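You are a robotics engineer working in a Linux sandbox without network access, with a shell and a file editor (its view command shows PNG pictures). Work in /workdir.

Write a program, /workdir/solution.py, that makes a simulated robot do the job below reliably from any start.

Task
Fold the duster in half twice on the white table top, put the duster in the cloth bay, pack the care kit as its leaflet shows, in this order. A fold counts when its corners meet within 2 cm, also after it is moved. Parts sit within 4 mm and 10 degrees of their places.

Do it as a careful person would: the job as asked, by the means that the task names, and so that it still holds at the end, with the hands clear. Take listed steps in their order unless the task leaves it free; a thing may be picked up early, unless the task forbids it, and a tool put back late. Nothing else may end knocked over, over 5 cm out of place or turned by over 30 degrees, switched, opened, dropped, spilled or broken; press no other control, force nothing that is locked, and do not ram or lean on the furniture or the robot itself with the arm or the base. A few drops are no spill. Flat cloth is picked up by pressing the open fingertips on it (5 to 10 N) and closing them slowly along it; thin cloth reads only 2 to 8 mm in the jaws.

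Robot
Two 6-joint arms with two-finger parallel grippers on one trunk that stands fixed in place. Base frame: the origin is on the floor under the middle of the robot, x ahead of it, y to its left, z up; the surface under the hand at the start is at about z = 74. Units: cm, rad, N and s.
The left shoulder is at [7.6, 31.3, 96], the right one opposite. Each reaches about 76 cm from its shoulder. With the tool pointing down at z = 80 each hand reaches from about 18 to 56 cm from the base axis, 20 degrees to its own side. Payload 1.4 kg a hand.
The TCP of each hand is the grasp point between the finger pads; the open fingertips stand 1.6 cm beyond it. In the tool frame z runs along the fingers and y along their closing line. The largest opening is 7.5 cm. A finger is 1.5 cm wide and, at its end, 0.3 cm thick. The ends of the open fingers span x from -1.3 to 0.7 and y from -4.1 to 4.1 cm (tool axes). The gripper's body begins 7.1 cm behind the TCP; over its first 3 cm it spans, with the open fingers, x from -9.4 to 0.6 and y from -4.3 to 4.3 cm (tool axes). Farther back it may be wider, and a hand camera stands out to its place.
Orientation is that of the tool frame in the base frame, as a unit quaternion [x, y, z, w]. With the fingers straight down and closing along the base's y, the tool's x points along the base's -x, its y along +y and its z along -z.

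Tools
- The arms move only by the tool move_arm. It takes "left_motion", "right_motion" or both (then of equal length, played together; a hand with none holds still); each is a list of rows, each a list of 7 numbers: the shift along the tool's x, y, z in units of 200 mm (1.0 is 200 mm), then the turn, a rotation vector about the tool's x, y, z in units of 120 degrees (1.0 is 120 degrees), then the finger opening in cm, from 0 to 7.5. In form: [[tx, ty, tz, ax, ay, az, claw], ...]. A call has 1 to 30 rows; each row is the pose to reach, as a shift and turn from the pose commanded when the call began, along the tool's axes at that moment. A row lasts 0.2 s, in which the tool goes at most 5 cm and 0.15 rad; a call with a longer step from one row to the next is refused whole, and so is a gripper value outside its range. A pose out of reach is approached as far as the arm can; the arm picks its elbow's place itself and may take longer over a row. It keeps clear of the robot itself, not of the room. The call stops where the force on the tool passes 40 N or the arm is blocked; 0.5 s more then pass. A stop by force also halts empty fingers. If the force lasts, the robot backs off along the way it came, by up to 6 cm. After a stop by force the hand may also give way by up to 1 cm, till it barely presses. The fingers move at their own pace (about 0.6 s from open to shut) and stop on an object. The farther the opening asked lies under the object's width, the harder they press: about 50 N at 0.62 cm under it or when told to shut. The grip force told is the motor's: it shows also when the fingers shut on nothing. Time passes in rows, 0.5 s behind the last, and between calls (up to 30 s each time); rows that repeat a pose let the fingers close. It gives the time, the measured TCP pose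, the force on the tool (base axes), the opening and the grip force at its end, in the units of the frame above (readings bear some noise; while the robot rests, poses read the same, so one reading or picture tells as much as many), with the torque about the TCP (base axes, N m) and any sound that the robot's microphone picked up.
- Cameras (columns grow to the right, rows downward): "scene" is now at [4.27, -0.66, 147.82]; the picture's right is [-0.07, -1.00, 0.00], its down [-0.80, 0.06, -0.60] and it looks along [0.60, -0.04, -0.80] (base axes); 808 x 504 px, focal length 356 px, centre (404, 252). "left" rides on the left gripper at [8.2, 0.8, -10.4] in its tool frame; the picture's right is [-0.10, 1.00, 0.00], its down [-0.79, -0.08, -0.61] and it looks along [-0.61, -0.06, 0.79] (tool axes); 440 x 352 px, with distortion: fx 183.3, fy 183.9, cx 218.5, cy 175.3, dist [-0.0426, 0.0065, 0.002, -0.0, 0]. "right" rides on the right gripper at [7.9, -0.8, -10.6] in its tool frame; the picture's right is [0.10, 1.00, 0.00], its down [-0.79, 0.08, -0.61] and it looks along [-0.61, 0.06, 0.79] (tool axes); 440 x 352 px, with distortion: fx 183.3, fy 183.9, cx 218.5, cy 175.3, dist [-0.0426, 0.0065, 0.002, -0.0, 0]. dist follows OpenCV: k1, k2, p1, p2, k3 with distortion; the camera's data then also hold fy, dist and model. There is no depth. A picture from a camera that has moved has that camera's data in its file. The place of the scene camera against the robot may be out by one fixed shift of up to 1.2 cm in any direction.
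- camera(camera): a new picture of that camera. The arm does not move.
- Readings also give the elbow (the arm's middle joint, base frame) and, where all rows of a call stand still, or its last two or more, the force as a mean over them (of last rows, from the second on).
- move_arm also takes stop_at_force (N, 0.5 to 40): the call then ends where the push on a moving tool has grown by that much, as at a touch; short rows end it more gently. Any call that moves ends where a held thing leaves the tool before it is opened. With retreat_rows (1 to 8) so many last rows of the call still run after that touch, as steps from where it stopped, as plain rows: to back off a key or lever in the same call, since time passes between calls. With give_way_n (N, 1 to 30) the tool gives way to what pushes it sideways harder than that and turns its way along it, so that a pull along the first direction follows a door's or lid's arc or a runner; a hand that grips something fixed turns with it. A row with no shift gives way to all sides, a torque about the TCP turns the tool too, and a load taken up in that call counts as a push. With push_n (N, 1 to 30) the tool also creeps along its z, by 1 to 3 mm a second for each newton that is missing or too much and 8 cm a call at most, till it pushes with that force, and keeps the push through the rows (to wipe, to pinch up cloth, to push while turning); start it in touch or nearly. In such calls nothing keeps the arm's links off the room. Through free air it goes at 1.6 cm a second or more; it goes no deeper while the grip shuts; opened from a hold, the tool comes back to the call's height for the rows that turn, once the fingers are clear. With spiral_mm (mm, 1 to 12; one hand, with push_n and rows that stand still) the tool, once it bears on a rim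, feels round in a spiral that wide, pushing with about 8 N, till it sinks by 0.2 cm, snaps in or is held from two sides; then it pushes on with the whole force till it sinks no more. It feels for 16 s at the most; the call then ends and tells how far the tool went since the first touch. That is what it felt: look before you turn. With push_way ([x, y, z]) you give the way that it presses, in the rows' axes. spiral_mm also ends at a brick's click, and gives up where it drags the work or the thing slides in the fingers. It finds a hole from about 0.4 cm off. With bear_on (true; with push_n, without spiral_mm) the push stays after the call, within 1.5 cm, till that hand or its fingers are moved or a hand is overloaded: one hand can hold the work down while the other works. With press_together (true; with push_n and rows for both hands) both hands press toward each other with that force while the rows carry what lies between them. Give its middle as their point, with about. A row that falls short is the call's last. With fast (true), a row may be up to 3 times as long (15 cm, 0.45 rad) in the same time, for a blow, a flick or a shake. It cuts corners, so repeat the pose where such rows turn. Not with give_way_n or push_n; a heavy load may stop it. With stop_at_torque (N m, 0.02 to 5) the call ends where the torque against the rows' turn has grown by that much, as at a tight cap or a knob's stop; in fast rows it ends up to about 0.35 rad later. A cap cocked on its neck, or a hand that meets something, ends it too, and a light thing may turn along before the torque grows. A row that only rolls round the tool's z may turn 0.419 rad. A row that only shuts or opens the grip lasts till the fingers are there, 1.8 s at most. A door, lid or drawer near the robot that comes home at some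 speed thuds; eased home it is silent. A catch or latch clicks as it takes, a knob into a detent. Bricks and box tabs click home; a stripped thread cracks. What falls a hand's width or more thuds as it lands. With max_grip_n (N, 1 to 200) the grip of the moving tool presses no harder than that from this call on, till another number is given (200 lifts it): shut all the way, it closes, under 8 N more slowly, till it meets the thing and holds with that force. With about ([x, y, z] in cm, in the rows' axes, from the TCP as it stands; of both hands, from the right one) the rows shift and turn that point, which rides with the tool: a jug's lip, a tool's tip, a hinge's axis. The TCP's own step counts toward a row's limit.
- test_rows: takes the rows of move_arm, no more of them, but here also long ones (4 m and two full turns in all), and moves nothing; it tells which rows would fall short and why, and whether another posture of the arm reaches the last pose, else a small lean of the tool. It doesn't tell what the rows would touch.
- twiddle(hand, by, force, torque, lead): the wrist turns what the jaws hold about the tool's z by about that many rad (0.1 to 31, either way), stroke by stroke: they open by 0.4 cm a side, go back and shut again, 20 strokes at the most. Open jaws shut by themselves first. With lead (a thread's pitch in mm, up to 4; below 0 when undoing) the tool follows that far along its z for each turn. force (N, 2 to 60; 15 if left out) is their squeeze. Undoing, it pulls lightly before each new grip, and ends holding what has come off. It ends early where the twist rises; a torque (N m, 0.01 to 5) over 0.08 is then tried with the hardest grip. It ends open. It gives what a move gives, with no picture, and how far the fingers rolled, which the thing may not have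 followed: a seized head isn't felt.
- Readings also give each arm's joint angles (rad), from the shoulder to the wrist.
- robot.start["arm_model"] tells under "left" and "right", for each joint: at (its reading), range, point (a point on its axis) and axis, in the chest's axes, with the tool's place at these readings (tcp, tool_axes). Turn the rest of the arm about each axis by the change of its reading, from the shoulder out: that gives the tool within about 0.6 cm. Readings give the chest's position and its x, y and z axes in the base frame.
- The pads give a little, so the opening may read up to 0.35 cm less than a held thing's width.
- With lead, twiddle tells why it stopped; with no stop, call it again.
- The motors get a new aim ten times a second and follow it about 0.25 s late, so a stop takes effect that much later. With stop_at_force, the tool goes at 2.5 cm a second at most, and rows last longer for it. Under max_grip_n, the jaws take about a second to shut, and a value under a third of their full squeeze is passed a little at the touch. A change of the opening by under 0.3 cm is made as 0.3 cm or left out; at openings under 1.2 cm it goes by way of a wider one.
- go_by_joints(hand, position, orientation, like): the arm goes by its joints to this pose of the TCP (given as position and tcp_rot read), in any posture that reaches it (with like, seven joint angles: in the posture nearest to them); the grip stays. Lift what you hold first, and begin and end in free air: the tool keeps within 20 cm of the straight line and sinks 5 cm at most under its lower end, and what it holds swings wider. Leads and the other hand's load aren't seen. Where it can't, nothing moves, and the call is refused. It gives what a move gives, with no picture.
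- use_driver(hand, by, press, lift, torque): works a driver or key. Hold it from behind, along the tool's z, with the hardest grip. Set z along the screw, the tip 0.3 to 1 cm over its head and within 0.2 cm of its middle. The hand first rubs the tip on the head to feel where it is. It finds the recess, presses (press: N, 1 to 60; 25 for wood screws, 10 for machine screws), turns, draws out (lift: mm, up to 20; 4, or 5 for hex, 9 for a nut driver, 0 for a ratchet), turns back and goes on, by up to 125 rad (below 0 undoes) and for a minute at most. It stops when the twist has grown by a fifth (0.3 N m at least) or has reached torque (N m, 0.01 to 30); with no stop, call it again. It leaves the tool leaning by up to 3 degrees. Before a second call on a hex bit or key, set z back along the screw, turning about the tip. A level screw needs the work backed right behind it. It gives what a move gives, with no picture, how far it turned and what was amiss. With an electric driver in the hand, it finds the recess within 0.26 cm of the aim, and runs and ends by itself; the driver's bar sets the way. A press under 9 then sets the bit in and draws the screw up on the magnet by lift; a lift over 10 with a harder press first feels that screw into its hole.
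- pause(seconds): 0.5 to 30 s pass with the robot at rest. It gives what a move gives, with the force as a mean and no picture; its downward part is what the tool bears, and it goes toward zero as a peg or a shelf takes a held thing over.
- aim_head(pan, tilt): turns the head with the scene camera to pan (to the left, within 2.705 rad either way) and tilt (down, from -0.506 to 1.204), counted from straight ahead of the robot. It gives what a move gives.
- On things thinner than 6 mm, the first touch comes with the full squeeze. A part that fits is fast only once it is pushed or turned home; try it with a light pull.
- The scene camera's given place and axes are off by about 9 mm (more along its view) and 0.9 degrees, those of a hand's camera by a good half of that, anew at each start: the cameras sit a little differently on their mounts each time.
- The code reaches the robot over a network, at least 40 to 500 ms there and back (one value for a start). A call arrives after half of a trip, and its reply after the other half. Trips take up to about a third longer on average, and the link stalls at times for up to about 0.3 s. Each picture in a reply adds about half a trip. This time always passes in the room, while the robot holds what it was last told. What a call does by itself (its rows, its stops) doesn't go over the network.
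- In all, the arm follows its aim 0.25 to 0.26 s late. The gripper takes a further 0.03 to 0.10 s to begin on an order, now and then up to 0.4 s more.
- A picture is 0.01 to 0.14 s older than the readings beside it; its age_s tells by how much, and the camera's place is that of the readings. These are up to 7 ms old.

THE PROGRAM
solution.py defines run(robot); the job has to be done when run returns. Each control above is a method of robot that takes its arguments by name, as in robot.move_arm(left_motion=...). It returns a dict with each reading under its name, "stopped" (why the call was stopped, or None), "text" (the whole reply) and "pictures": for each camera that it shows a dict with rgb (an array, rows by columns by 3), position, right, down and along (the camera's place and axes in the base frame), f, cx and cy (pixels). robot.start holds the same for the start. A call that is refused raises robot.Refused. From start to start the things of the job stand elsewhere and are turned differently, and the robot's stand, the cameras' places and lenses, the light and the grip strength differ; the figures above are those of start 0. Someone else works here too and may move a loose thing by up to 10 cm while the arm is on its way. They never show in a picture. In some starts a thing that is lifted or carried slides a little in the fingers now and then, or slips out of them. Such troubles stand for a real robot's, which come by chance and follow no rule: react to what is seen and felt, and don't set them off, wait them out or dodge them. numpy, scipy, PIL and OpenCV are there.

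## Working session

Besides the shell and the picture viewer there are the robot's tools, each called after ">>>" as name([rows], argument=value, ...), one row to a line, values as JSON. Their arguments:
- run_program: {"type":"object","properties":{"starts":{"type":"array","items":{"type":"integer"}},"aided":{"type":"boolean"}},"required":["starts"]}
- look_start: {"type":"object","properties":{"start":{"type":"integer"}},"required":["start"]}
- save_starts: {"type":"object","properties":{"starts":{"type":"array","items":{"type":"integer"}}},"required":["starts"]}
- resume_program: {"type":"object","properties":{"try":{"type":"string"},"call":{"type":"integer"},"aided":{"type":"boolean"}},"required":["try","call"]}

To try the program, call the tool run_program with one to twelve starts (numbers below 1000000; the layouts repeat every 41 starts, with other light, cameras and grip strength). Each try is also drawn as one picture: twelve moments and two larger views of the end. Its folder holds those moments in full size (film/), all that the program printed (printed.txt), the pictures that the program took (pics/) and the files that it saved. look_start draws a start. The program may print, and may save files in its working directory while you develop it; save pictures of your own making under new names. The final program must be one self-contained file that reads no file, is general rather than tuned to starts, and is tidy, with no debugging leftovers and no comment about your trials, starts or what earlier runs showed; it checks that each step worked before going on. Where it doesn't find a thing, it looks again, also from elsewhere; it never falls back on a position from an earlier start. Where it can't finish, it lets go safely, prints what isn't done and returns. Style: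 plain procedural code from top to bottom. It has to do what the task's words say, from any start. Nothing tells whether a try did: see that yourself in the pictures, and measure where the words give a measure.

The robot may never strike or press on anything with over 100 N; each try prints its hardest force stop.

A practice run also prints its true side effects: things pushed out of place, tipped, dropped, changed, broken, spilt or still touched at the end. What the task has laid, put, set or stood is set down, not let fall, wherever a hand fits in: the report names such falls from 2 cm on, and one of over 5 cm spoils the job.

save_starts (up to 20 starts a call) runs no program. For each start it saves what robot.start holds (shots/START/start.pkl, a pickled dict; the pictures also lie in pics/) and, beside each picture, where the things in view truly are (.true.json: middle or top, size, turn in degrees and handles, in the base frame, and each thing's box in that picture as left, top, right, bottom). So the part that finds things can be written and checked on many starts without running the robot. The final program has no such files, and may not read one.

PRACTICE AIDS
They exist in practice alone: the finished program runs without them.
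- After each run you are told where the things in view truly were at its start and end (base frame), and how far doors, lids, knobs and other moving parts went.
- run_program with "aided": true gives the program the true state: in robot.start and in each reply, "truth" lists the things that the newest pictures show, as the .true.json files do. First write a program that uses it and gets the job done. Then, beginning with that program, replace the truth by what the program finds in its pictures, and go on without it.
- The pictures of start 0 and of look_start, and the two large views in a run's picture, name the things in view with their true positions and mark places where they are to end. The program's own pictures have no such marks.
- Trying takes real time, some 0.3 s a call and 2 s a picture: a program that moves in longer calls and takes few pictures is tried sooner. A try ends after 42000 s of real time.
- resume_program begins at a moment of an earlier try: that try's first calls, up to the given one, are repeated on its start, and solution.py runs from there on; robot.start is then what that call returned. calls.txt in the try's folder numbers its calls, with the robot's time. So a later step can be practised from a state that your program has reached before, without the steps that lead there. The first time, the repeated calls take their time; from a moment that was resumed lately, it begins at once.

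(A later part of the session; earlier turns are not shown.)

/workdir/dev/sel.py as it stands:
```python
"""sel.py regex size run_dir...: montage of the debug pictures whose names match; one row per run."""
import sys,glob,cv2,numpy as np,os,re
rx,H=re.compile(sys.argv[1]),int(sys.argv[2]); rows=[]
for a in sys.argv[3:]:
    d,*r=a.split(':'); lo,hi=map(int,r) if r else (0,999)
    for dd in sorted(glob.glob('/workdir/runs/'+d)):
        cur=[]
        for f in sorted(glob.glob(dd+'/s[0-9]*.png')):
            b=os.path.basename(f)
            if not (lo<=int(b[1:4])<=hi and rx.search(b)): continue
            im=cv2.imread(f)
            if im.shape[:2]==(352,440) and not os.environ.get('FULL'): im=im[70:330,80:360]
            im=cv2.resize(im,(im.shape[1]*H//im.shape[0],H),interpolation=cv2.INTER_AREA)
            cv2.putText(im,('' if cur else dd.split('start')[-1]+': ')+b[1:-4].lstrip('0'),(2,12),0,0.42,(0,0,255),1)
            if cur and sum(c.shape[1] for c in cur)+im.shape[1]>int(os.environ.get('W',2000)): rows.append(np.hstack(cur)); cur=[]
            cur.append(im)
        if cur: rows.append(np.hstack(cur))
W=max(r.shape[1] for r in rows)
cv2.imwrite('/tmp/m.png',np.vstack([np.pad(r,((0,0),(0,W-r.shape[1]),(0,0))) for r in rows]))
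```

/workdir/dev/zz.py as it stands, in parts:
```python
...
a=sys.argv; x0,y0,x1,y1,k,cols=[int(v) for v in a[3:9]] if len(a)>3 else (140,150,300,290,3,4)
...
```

View /tmp/m.png

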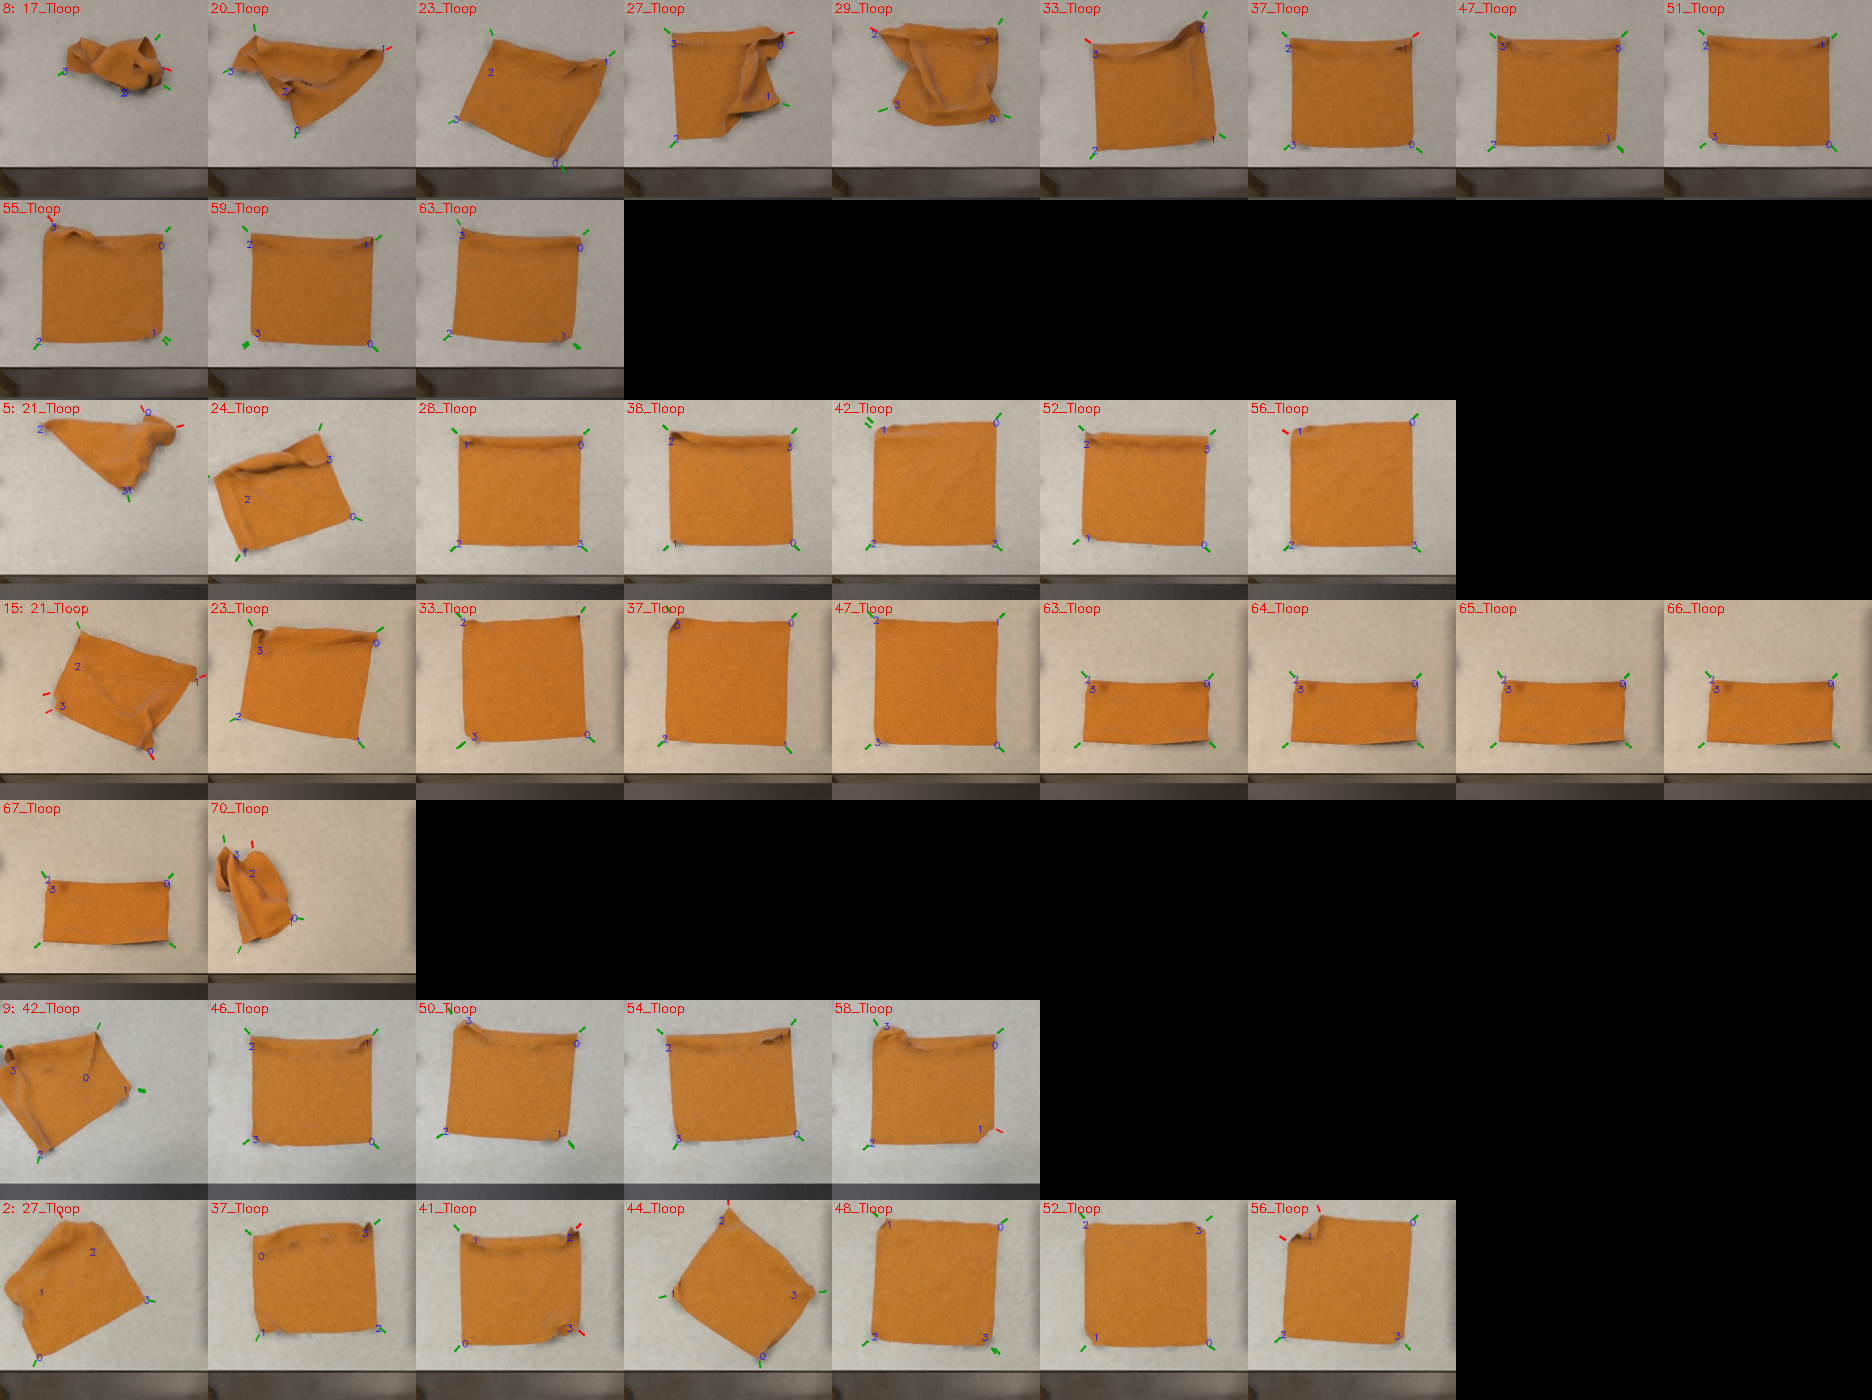

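```bash
cd /workdir/runs; grep -v "bear\|shut" 124_start8/log.txt | sed -n '/top 33 loop/,/top 59 loop/p' | cut -c1-230; echo; grep -v "bear\|shut" 124_start19/log.txt | sed -n '/MARK half39/,/top 45 loop/p' | cut -c1-230
```

```text
 515.6 top 33 loop ([[58.9, -16.6, 76.5], [32.3, -19.2, 74.1], [29.6, 9.2, 74.1], [52.9, 9.1, 74.6]], 0.86, 77.8) area 714 [26.8, 28.5, 23.3, 26.5, 39.1, 35.0]
 515.6 top 34 edge ([[58.9, -16.6, 76.5], [32.3, -19.2, 74.1], [29.6, 9.2, 74.1], [52.9, 9.1, 74.6]], 0.86, 77.8) area 714 [26.8, 28.5, 23.3, 26.5, 39.1, 35.0]
 515.6 EDGE False
 517.1 MARK edge34
 523.8 corner left 0.81 [29.53  8.8 ] [0.1 0.1] 0.00 (2, array([-0.2,  0.5])) 
 523.8 corner right 0.76 [ 33.94 -19.82] [-1.7 -0.5] -0.14 (1, array([-0.2,  1.3])) BLUNT
 544.0    pinch left [31.18  6.6 ] down [-0.    0.05  0.03] got [ 0.68 -0.24  0.07] gap 0.2 35.4 (2, array([-1.5,  2.2]))
 544.0    pinch right [ 33.33 -17.76] down [-0.07 -0.1  -0.32] got [ 0.76  0.16 -0.28] gap 0.18 59.1 (1, array([-1. , -1.1]))
 544.0    edge 29.34 span 25.11 None 0.2 0.18
 547.0 taut at 25.0 0.2 0.18 ([[58.9, -16.6, 76.5], [32.3, -19.2, 74.1], [29.6, 9.2, 74.1], [52.9, 9.1, 74.6]], 0.86, 77.8)
 565.0 top 37 loop ([[31.2, -16.9, 74.1], [54.2, -15.4, 74.4], [54.1, 12.8, 74.7], [31.0, 11.6, 74.1]], 0.88, 75.7) area 732 [23.1, 28.2, 23.1, 28.5, 37.5, 35.6]
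 565.0 top 38 edge ([[31.2, -16.9, 74.1], [54.2, -15.4, 74.4], [54.1, 12.8, 74.7], [31.0, 11.6, 74.1]], 0.88, 75.7) area 732 [23.1, 28.2, 23.1, 28.5, 37.5, 35.6]
 565.0 EDGE False
 566.4 MARK edge38
 572.7 corner left 0.77 [31.39 11.88] [-0.7  0.2] 0.06 (3, array([ 0.1, -0.3])) 
 572.7 corner right 0.79 [ 30.84 -17.33] [ 0.  -0.2] 0.00 (0, array([0.1, 0.8])) 
 599.0    pinch left [32.05  9.66] down [-0.06  0.09  0.01] got [ 0.91 -0.21  0.04] gap 0.18 39.9 (3, array([-1.1,  1.8]))
 599.0    pinch right [ 32.14 -15.07] down [-0.13 -0.13 -0.32] got [ 1.02  0.27 -0.32] gap 0.2 32.5 (0, array([-1. , -1.7]))
 599.0    edge 29.61 span 25.03 True 0.18 0.2
 610.7 corner left 0.78 [42.5 11.9] [-1.4  1.7] 0.00 (2, array([-0.1,  0.4])) 
 610.7 corner right 0.70 [ 42.5 -16.9] [-0.8  1.3] 0.00 (1, array([-0.7,  1.7])) BLUNT
 610.7 FAR False 0.0 ([[33.1, -16.5, 80.2], [41.2, -14.1, 75.4], [41.2, 13.8, 75.1], [33.5, 10.0, 81.4]], 0.51, 82.9)
 623.4 corner left 0.79 [42.5 11.9] [-1.2  1.6] 0.00 (2, array([-0.1,  0.4])) 
 623.4 corner right 0.70 [ 42.5 -16.9] [-0.8  1.2] 0.00 (1, array([-0.7,  1.6])) BLUNT
 623.4 FAR False 0.0 ([[33.0, -16.6, 80.1], [41.2, -14.3, 75.4], [41.4, 13.7, 75.0], [33.4, 10.0, 81.4]], 0.51, 82.8)
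 635.8 corner left 0.79 [42.5 11.9] [-1.   1.3] -0.06 (2, array([-0.2,  0.5])) 
 635.8 corner right 0.71 [ 42.5 -16.9] [-0.8  1. ] 0.00 (1, array([-0.7,  1.6])) BLUNT
 635.8 FAR False 0.0 ([[33.2, -16.5, 80.1], [41.2, -14.5, 75.4], [41.5, 13.5, 75.0], [33.6, 10.0, 81.3]], 0.51, 82.8)
 639.4 taut at 24.7 0.18 0.2 ([[33.2, -16.5, 80.1], [41.2, -14.5, 75.4], [41.5, 13.5, 75.0], [33.6, 10.0, 81.3]], 0.51, 82.8)
 657.2 top 47 loop ([[54.2, -16.6, 74.3], [32.6, -14.0, 74.1], [31.1, 13.5, 74.1], [54.6, 11.2, 75.3]], 0.9, 76.3) area 733 [21.8, 27.5, 23.6, 27.8, 37.9, 33.5]
 657.2 top 48 edge ([[54.2, -16.6, 74.3], [32.6, -14.0, 74.1], [31.1, 13.5, 74.1], [54.6, 11.2, 75.3]], 0.9, 76.3) area 733 [21.8, 27.5, 23.6, 27.8, 37.9, 33.5]
 657.2 EDGE False
 658.6 MARK edge48
 664.4 corner left 0.82 [31.09 12.86] [-0.2  0.3] 0.00 (2, array([-0. ,  0.5])) 
 664.4 corner right 0.71 [ 31.3  -15.77] [-0.7 -0.2] -0.03 (1, array([1.8, 2.1])) BLUNT
 686.4    pinch left [32.21 10.72] down [-0.08  0.12 -0.  ] got [ 0.86 -0.36  0.01] gap 0.22 38.1 (2, array([-1.1,  2.8]))
 686.4    pinch right [ 32.03 -13.58] down [-0.06 -0.14 -0.32] got [ 1.11  0.3  -0.32] gap 0.2 37.5 (1, array([ 0.4, -0.1]))
 686.4    edge 29.13 span 24.60 None 0.22 0.2
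 689.4 taut at 24.5 0.22 0.2 ([[54.2, -16.6, 74.3], [32.6, -14.0, 74.1], [31.1, 13.5, 74.1], [54.6, 11.2, 75.3]], 0.9, 76.3)
 706.6 top 51 loop ([[31.1, -17.2, 74.1], [55.1, -15.6, 74.2], [54.8, 12.5, 74.7], [33.0, 10.2, 74.1]], 0.88, 75.7) area 736 [24.1, 28.1, 21.9, 27.5, 38.0, 34.0]
 706.6 top 52 edge ([[31.1, -17.2, 74.1], [55.1, -15.6, 74.2], [54.8, 12.5, 74.7], [33.0, 10.2, 74.1]], 0.88, 75.7) area 736 [24.1, 28.1, 21.9, 27.5, 38.0, 34.0]
 706.6 EDGE False
 708.1 MARK edge52
 714.3 corner left 0.70 [31.91 11.81] [-0.7  0.3] 0.03 (3, array([ 1.6, -1.7])) BLUNT
 714.3 corner right 0.80 [ 31.25 -17.12] [-0.5 -0.1] -0.06 (0, array([0.1, 0.2])) 
 729.1    PLAY stopped in row 10 (left hand): the held thing left the tool; the commanded pose is now the measured one []
 732.7    pinch left [32.49  9.65] down [-0.    0.07  0.01] got [ 1.26 -0.59  0.06] gap 0.18 56.9 (3, array([-0.4,  1.1]))
 732.7    pinch right [ 32.21 -14.86] down [-0.07 -0.13 -0.33] got [ 1.38  0.29 -0.31] gap 0.2 59.4 (0, array([-2.2, -2.3]))
 732.7    edge 29.33 span 24.03 None 0.18 0.2
 735.6 taut at 24.0 0.18 0.2 ([[31.1, -17.2, 74.1], [55.1, -15.6, 74.2], [54.8, 12.5, 74.7], [33.0, 10.2, 74.1]], 0.88, 75.7)
 757.7 top 55 loop ([[54.9, -16.4, 75.5], [34.0, -14.5, 74.1], [31.9, 13.1, 74.2], [59.4, 9.6, 75.3]], 0.89, 76.0) area 743 [21.0, 27.7, 27.7, 26.4, 37.4, 35.0]
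 757.7 top 56 edge ([[54.9, -16.4, 75.5], [34.0, -14.5, 74.1], [31.9, 13.1, 74.2], [59.4, 9.6, 75.3]], 0.89, 76.0) area 743 [21.0, 27.7, 27.7, 26.4, 37.4, 35.0]
 757.7 EDGE False
 759.1 MARK edge56
 765.0 corner left 0.82 [31.77 12.53] [-0.1  0.2] 0.00 (2, array([0. , 0.5])) 
 765.0 corner right 0.65 [ 33.47 -16.47] [-1.2 -0.2] -0.08 (1, array([1.5, 2.3])) BLUNT
 790.8    pinch left [33.06 10.33] down [-0.09  0.17  0.  ] got [ 1.02 -0.37  0.05] gap 0.2 45.3 (2, array([-1.1,  2.8]))
 790.8    pinch right [ 33.62 -14.24] down [-0.16 -0.18 -0.33] got [ 1.08  0.18 -0.33] gap 0.2 39.0 (1, array([0.3, 0.1]))
 790.8    edge 29.41 span 24.94 None 0.2 0.2
 793.7 taut at 24.7 0.2 0.2 ([[54.9, -16.4, 75.5], [34.0, -14.5, 74.1], [31.9, 13.1, 74.2], [59.4, 9.6, 75.3]], 0.89, 76.0)
 810.8 top 59 loop ([[31.4, -16.5, 74.2], [55.0, -15.5, 74.4], [55.2, 12.5, 74.8], [33.8, 10.5, 74.1]], 0.88, 75.9) area 732 [23.6, 28.0, 21.5, 27.1, 37.5, 33.5]

 459.2 MARK half39
 465.0 corner left 0.82 [ 27.77 -16.8 ] [-0.1 -0.3] 0.00 (0, array([14.8,  0.8])) 
 468.9    PLAY None ["left hand out of reach, approached as far as the arm can: row 4 (row 4: the arm would meet the robot's body; short by 0.1 cm and 0.0 rad)"]
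 469.7    PLAY None ["left hand out of reach, approached as far as the arm can: row 1 (row 1: the arm would meet the robot's body; short by 0.1 cm and 0.0 rad)"]
 470.5    PLAY None ["left hand out of reach, approached as far as the arm can: row 1 (row 1: the arm would meet the robot's body; short by 0.2 cm and 0.0 rad)"]
 471.2    PLAY None ["left hand out of reach, approached as far as the arm can: row 1 (row 1: the arm would meet the robot's body; short by 0.1 cm and 0.0 rad)"]
 472.1    PLAY None ["left hand out of reach, approached as far as the arm can: row 1 (row 1: the arm would meet the robot's body; short by 0.1 cm and 0.017 rad)"]
 472.8    PLAY None ["left hand out of reach, approached as far as the arm can: row 1 (row 1: the arm would meet the robot's body; short by 0.1 cm and 0.0 rad)"]
 473.6    PLAY None ["left hand out of reach, approached as far as the arm can: row 1 (row 1: the arm would meet the robot's body; short by 0.0 cm and 0.0 rad)"]
 474.4    PLAY None ["left hand out of reach, approached as far as the arm can: row 1 (row 1: the arm would meet the robot's body; short by 0.0 cm and 0.0 rad)"]
 475.3    PLAY None ["left hand out of reach, approached as far as the arm can: row 1 (row 1: the arm would meet the robot's body; short by 0.0 cm and 0.0 rad)"]
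 476.5    pinch left [ 29.38 -16.52] down [-0.15  0.18 -0.34] got [-0.14  0.18 -0.34] gap 0.0 40.4 (3, array([13.3, -0. ]))
 477.6 corner left 0.82 [ 27.67 -17.1 ] [ 0.1 -0.5] 0.00 (0, array([14.8,  1. ])) 
 481.5    PLAY None ["left hand out of reach, approached as far as the arm can: row 4 (row 4: the arm would meet the robot's body; short by 0.2 cm and 0.0 rad)"]
 482.3    PLAY None ["left hand out of reach, approached as far as the arm can: row 1 (row 1: the arm would meet the robot's body; short by 0.2 cm and 0.0 rad)"]
 483.0    PLAY None ["left hand out of reach, approached as far as the arm can: row 1 (row 1: the arm would meet the robot's body; short by 0.3 cm and 0.0 rad)"]
 483.8    PLAY None ["left hand out of reach, approached as far as the arm can: row 1 (row 1: the arm would meet the robot's body; short by 0.3 cm and 0.017 rad)"]
 484.6    PLAY None ["left hand out of reach, approached as far as the arm can: row 1 (row 1: the arm would meet the robot's body; short by 0.3 cm and 0.0 rad)"]
 485.4    PLAY None ["left hand out of reach, approached as far as the arm can: row 1 (row 1: the arm would meet the robot's body; short by 0.3 cm and 0.0 rad)"]
 486.1    PLAY None ["left hand out of reach, approached as far as the arm can: row 1 (row 1: the arm would meet the robot's body; short by 0.0 cm and 0.0 rad)"]
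 486.9    PLAY None ["left hand out of reach, approached as far as the arm can: row 1 (row 1: the arm would meet the robot's body; short by 0.0 cm and 0.0 rad)"]
 487.7    PLAY None ["left hand out of reach, approached as far as the arm can: row 1 (row 1: the arm would meet the robot's body; short by 0.0 cm and 0.0 rad)"]
 488.9    pinch left [ 29.48 -17.02] down [-0.31  0.4  -0.31] got [-0.31  0.39 -0.31] gap 0.0 40.3 (0, array([13.4, -0.1]))
 490.0 corner left 0.82 [ 27.77 -17.6 ] [0. 0.] 0.00 (0, array([14.8,  1. ])) 
 493.8    PLAY None ["left hand out of reach, approached as far as the arm can: row 4 (row 4: the arm would meet the robot's body; short by 0.1 cm and 0.0 rad)"]
 494.6    PLAY None ["left hand out of reach, approached as far as the arm can: row 1 (row 1: the arm would meet the robot's body; short by 0.1 cm and 0.0 rad)"]
 495.4    PLAY None ["left hand out of reach, approached as far as the arm can: row 1 (row 1: the arm would meet the robot's body; short by 0.2 cm and 0.0 rad)"]
 496.1    PLAY None ["left hand out of reach, approached as far as the arm can: row 1 (row 1: the arm would meet the robot's body; short by 0.1 cm and 0.0 rad)"]
 496.9    PLAY None ["left hand out of reach, approached as far as the arm can: row 1 (row 1: the arm would meet the robot's body; short by 0.2 cm and 0.0 rad)"]
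 497.7    PLAY None ["left hand out of reach, approached as far as the arm can: row 1 (row 1: the arm would meet the robot's body; short by 0.2 cm and 0.0 rad)"]
 498.4    PLAY None ["left hand out of reach, approached as far as the arm can: row 1 (row 1: the arm would meet the robot's body; short by 0.0 cm and 0.0 rad)"]
 499.2    PLAY None ["left hand out of reach, approached as far as the arm can: row 1 (row 1: the arm would meet the robot's body; short by 0.0 cm and 0.0 rad)"]
 500.0    PLAY None ["left hand out of reach, approached as far as the arm can: row 1 (row 1: the arm would meet the robot's body; short by 0.0 cm and 0.0 rad)"]
 501.2    pinch left [ 29.48 -17.02] down [-0.13  0.33 -0.32] got [-0.13  0.32 -0.33] gap 0.0 39.7 (0, array([13.3, -0.2]))
 502.4 LOST 3.59 7.48 ['second_fold', 'take_up']
 508.3 top 43 loop ([[44.0, -17.0, 74.1], [42.8, 11.7, 75.6], [42.9, 12.4, 74.1], [44.0, -16.8, 74.1]], 0.52, 75.6) area 432 [28.8, 1.7, 29.2, 0.2, 29.4, 28.6]
 508.3 is_strip 15.123205184936523 30.022212982177734 0.9519666171058249
 508.3 HALF (-0.1 -0.7 1.5) (-0.0 -0.2 0.0)
 509.6 MARK half43
 509.6 LOST 3.0 7.48 ['second_fold']
 509.6 top 44 loop ([[44.0, -17.0, 74.1], [42.8, 11.7, 75.6], [42.9, 12.4, 74.1], [44.0, -16.8, 74.1]], 0.52, 75.6) area 432 [28.8, 1.7, 29.2, 0.2, 29.4, 28.6]
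 509.6 is_strip 15.146199226379395 29.919139862060547 0.9530787065978642
 509.6 HALF (-0.1 -0.7 1.5) (-0.0 -0.2 0.0)
 510.9 MARK half44
 510.9 LOST 3.0 7.48 ['second_fold']
 510.9 top 45 loop ([[44.0, -17.0, 74.1], [42.8, 11.7, 75.6], [42.9, 12.4, 74.1], [44.0, -16.8, 74.1]], 0.52, 75.6) area 432 [28.8, 1.7, 29.2, 0.2, 29.4, 28.6]
```

```bash
cd /workdir/dev; W=1950 python3 sel.py 'right_corner' 300 124_start8:33:60
```

```text
(no output)
```

View /tmp/m.png

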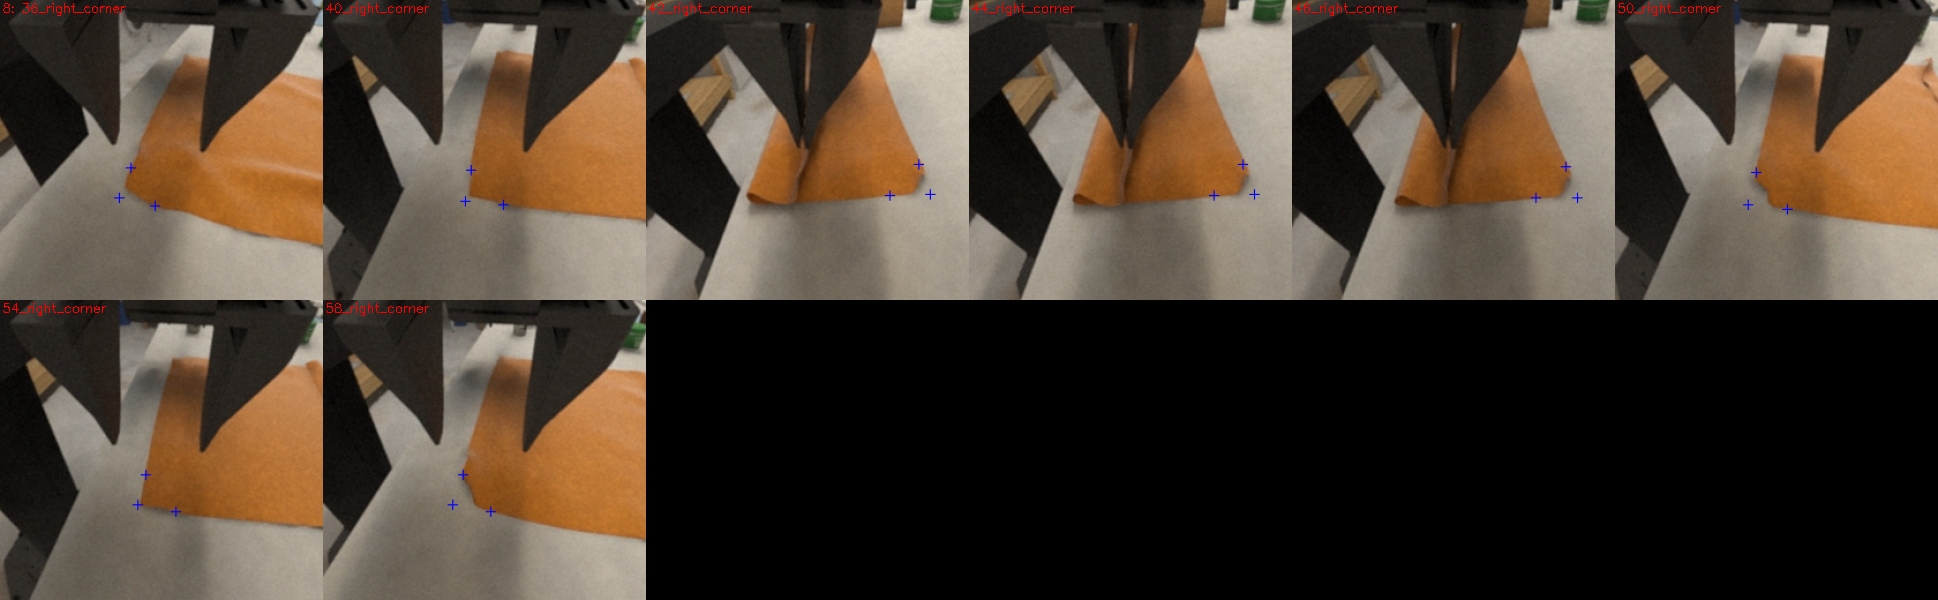

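```bash
cd /workdir/dev; cat zz.py; for r in 124_start8 124_start14 124_start19 124_start3 124_start15; do ls ../runs/$r | grep -E "^s0(3|4|5|6)" | tr '\n' ' ' | cut -c1-900; echo; done
```

```text
"""zz.py run regex [x0 y0 x1 y1 k cols]: zoomed crops of hand pictures"""
import sys,glob,cv2,numpy as np,os,re
a=sys.argv; x0,y0,x1,y1,k,cols=[int(v) for v in a[3:9]] if len(a)>3 else (140,150,300,290,3,4)
ims=[]
for d in a[1].split(','):
  for f in sorted(glob.glob('/workdir/runs/'+d+'*/s[0-9]*.png')):
    b=os.path.basename(f)
    if re.search(a[2],b):
        im=cv2.imread(f)
        if im.shape[:2]!=(352,440): continue
        im=cv2.resize(im[y0:y1,x0:x1],None,fx=k,fy=k,interpolation=cv2.INTER_CUBIC)
        im=np.uint8(255*(im/255.)**0.7)
        cv2.putText(im,f.split('/')[-2].replace('_start','/')+' '+b[1:-4].lstrip('0'),(2,14),0,0.5,(0,0,255),1); ims.append(im)
ims+=[ims[0]*0]*(-len(ims)%cols)
cv2.imwrite('/tmp/m.png',np.vstack([np.hstack(ims[i:i+cols]) for i in range(0,len(ims),cols)]))
s030_Tedge.png s031_left_corner.png s032_right_corner.png s033_Tloop.png s034_Tedge.png s035_left_corner.png s036_right_corner.png s037_Tloop.png s038_Tedge.png s039_left_corner.png s040_right_corner.png s041_left_corner.png s042_right_corner.png s043_left_corner.png s044_right_corner.png s045_left_corner.png s046_right_corner.png s047_Tloop.png s048_Tedge.png s049_left_corner.png s050_right_corner.png s051_Tloop.png s052_Tedge.png s053_left_corner.png s054_right_corner.png s055_Tloop.png s056_Tedge.png s057_left_corner.png s058_right_corner.png s059_Tloop.png s060_Tedge.png s061_left_corner.png s062_right_corner.png s063_Tloop.png s064_Tedge.png s065_left_corner.png s066_right_corner.png 

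s031_oneleft.png s033_oneright.png s034_Tloop.png s035_left_corner.png s036_f2got.png s037_f2arc.png s038_left_corner.png s039_f2down.png s040_f2released.png s041_Tloop.png s043_pktop.png s045_pklow.png s047_pkcorner.png s048_right_corner.png s049_right_got.png s050_right_wall.png s051_Tloop.png s053_bay.png s054_Tloop.png s055_Ttrail.png s056_Ttail.png s057_Tloop.png s058_Ttrail.png s059_Ttail.png s060_Tloop.png s061_Ttrail.png s062_Ttail.png s063_Tloop.png s064_Ttrail.png s065_Ttail.png 

s030_right_corner.png s031_left_corner.png s032_right_corner.png s033_left_down.png s034_right_down.png s036_oneleft.png s038_oneright.png s039_Tloop.png s040_left_corner.png s041_left_corner.png s042_left_corner.png s043_Tloop.png s044_Tloop.png s045_Tloop.png s046_left_corner.png s047_Tloop.png s048_Tedge.png s049_left_corner.png s050_right_corner.png s051_Tloop.png s052_Tends.png s053_Tloop.png s054_Ttrail.png s055_Ttail.png s056_Tloop.png s057_Ttrail.png s058_Ttail.png s059_Tloop.png s060_Ttrail.png s061_Ttail.png s062_Tloop.png s063_Tends.png 

s030_right_corner.png s031_left_corner.png s032_right_corner.png s033_left_corner.png s034_right_corner.png s035_left_corner.png s036_right_corner.png s037_Tloop.png s038_Tedge.png s039_left_corner.png s040_right_corner.png s041_left_corner.png s042_right_corner.png s043_left_down.png s044_right_down.png s046_oneleft.png s048_oneright.png s049_Tloop.png s050_left_corner.png s051_f2got.png s052_f2arc.png s053_left_corner.png s054_f2down.png s055_f2released.png s056_f2sweep.png s057_f2swept.png s058_Tloop.png s060_pktop.png s062_pklow.png s064_pkcorner.png s065_right_corner.png s066_right_got.png s067_right_wall.png s068_Tloop.png 

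s030_right_corner.png s031_left_corner.png s032_right_corner.png s033_Tloop.png s034_Tedge.png s035_left_corner.png s036_right_corner.png s037_Tloop.png s038_Tedge.png s039_left_corner.png s040_right_corner.png s041_left_corner.png s042_right_corner.png s043_left_corner.png s044_right_corner.png s045_left_corner.png s046_right_corner.png s047_Tloop.png s048_Tedge.png s049_left_corner.png s050_right_corner.png s051_left_corner.png s052_right_corner.png s053_left_corner.png s054_right_corner.png s055_left_corner.png s056_right_corner.png s057_left_down.png s058_right_down.png s060_oneleft.png s062_oneright.png s063_Tloop.png s064_Tloop.png s065_Tloop.png s066_Tloop.png s067_Tloop.png s068_Tturn.png s069_right_corner.png 
```

```bash
cd /workdir/dev; python3 zz.py 124_start14,124_start19,124_start3,124_start15 '_down|_one' 130 160 320 310 2 4; cp /tmp/m.png /tmp/a.png; python3 zz.py 124_start8 's0(39|41|42|53|57|61|65|66)' 130 160 320 310 2 4; python3 -c "
import cv2,numpy as np
cv2.imwrite('/tmp/m.png',np.vstack([cv2.imread('/tmp/a.png'),cv2.imread('/tmp/m.png')]))"
```

```text
(no output)
```

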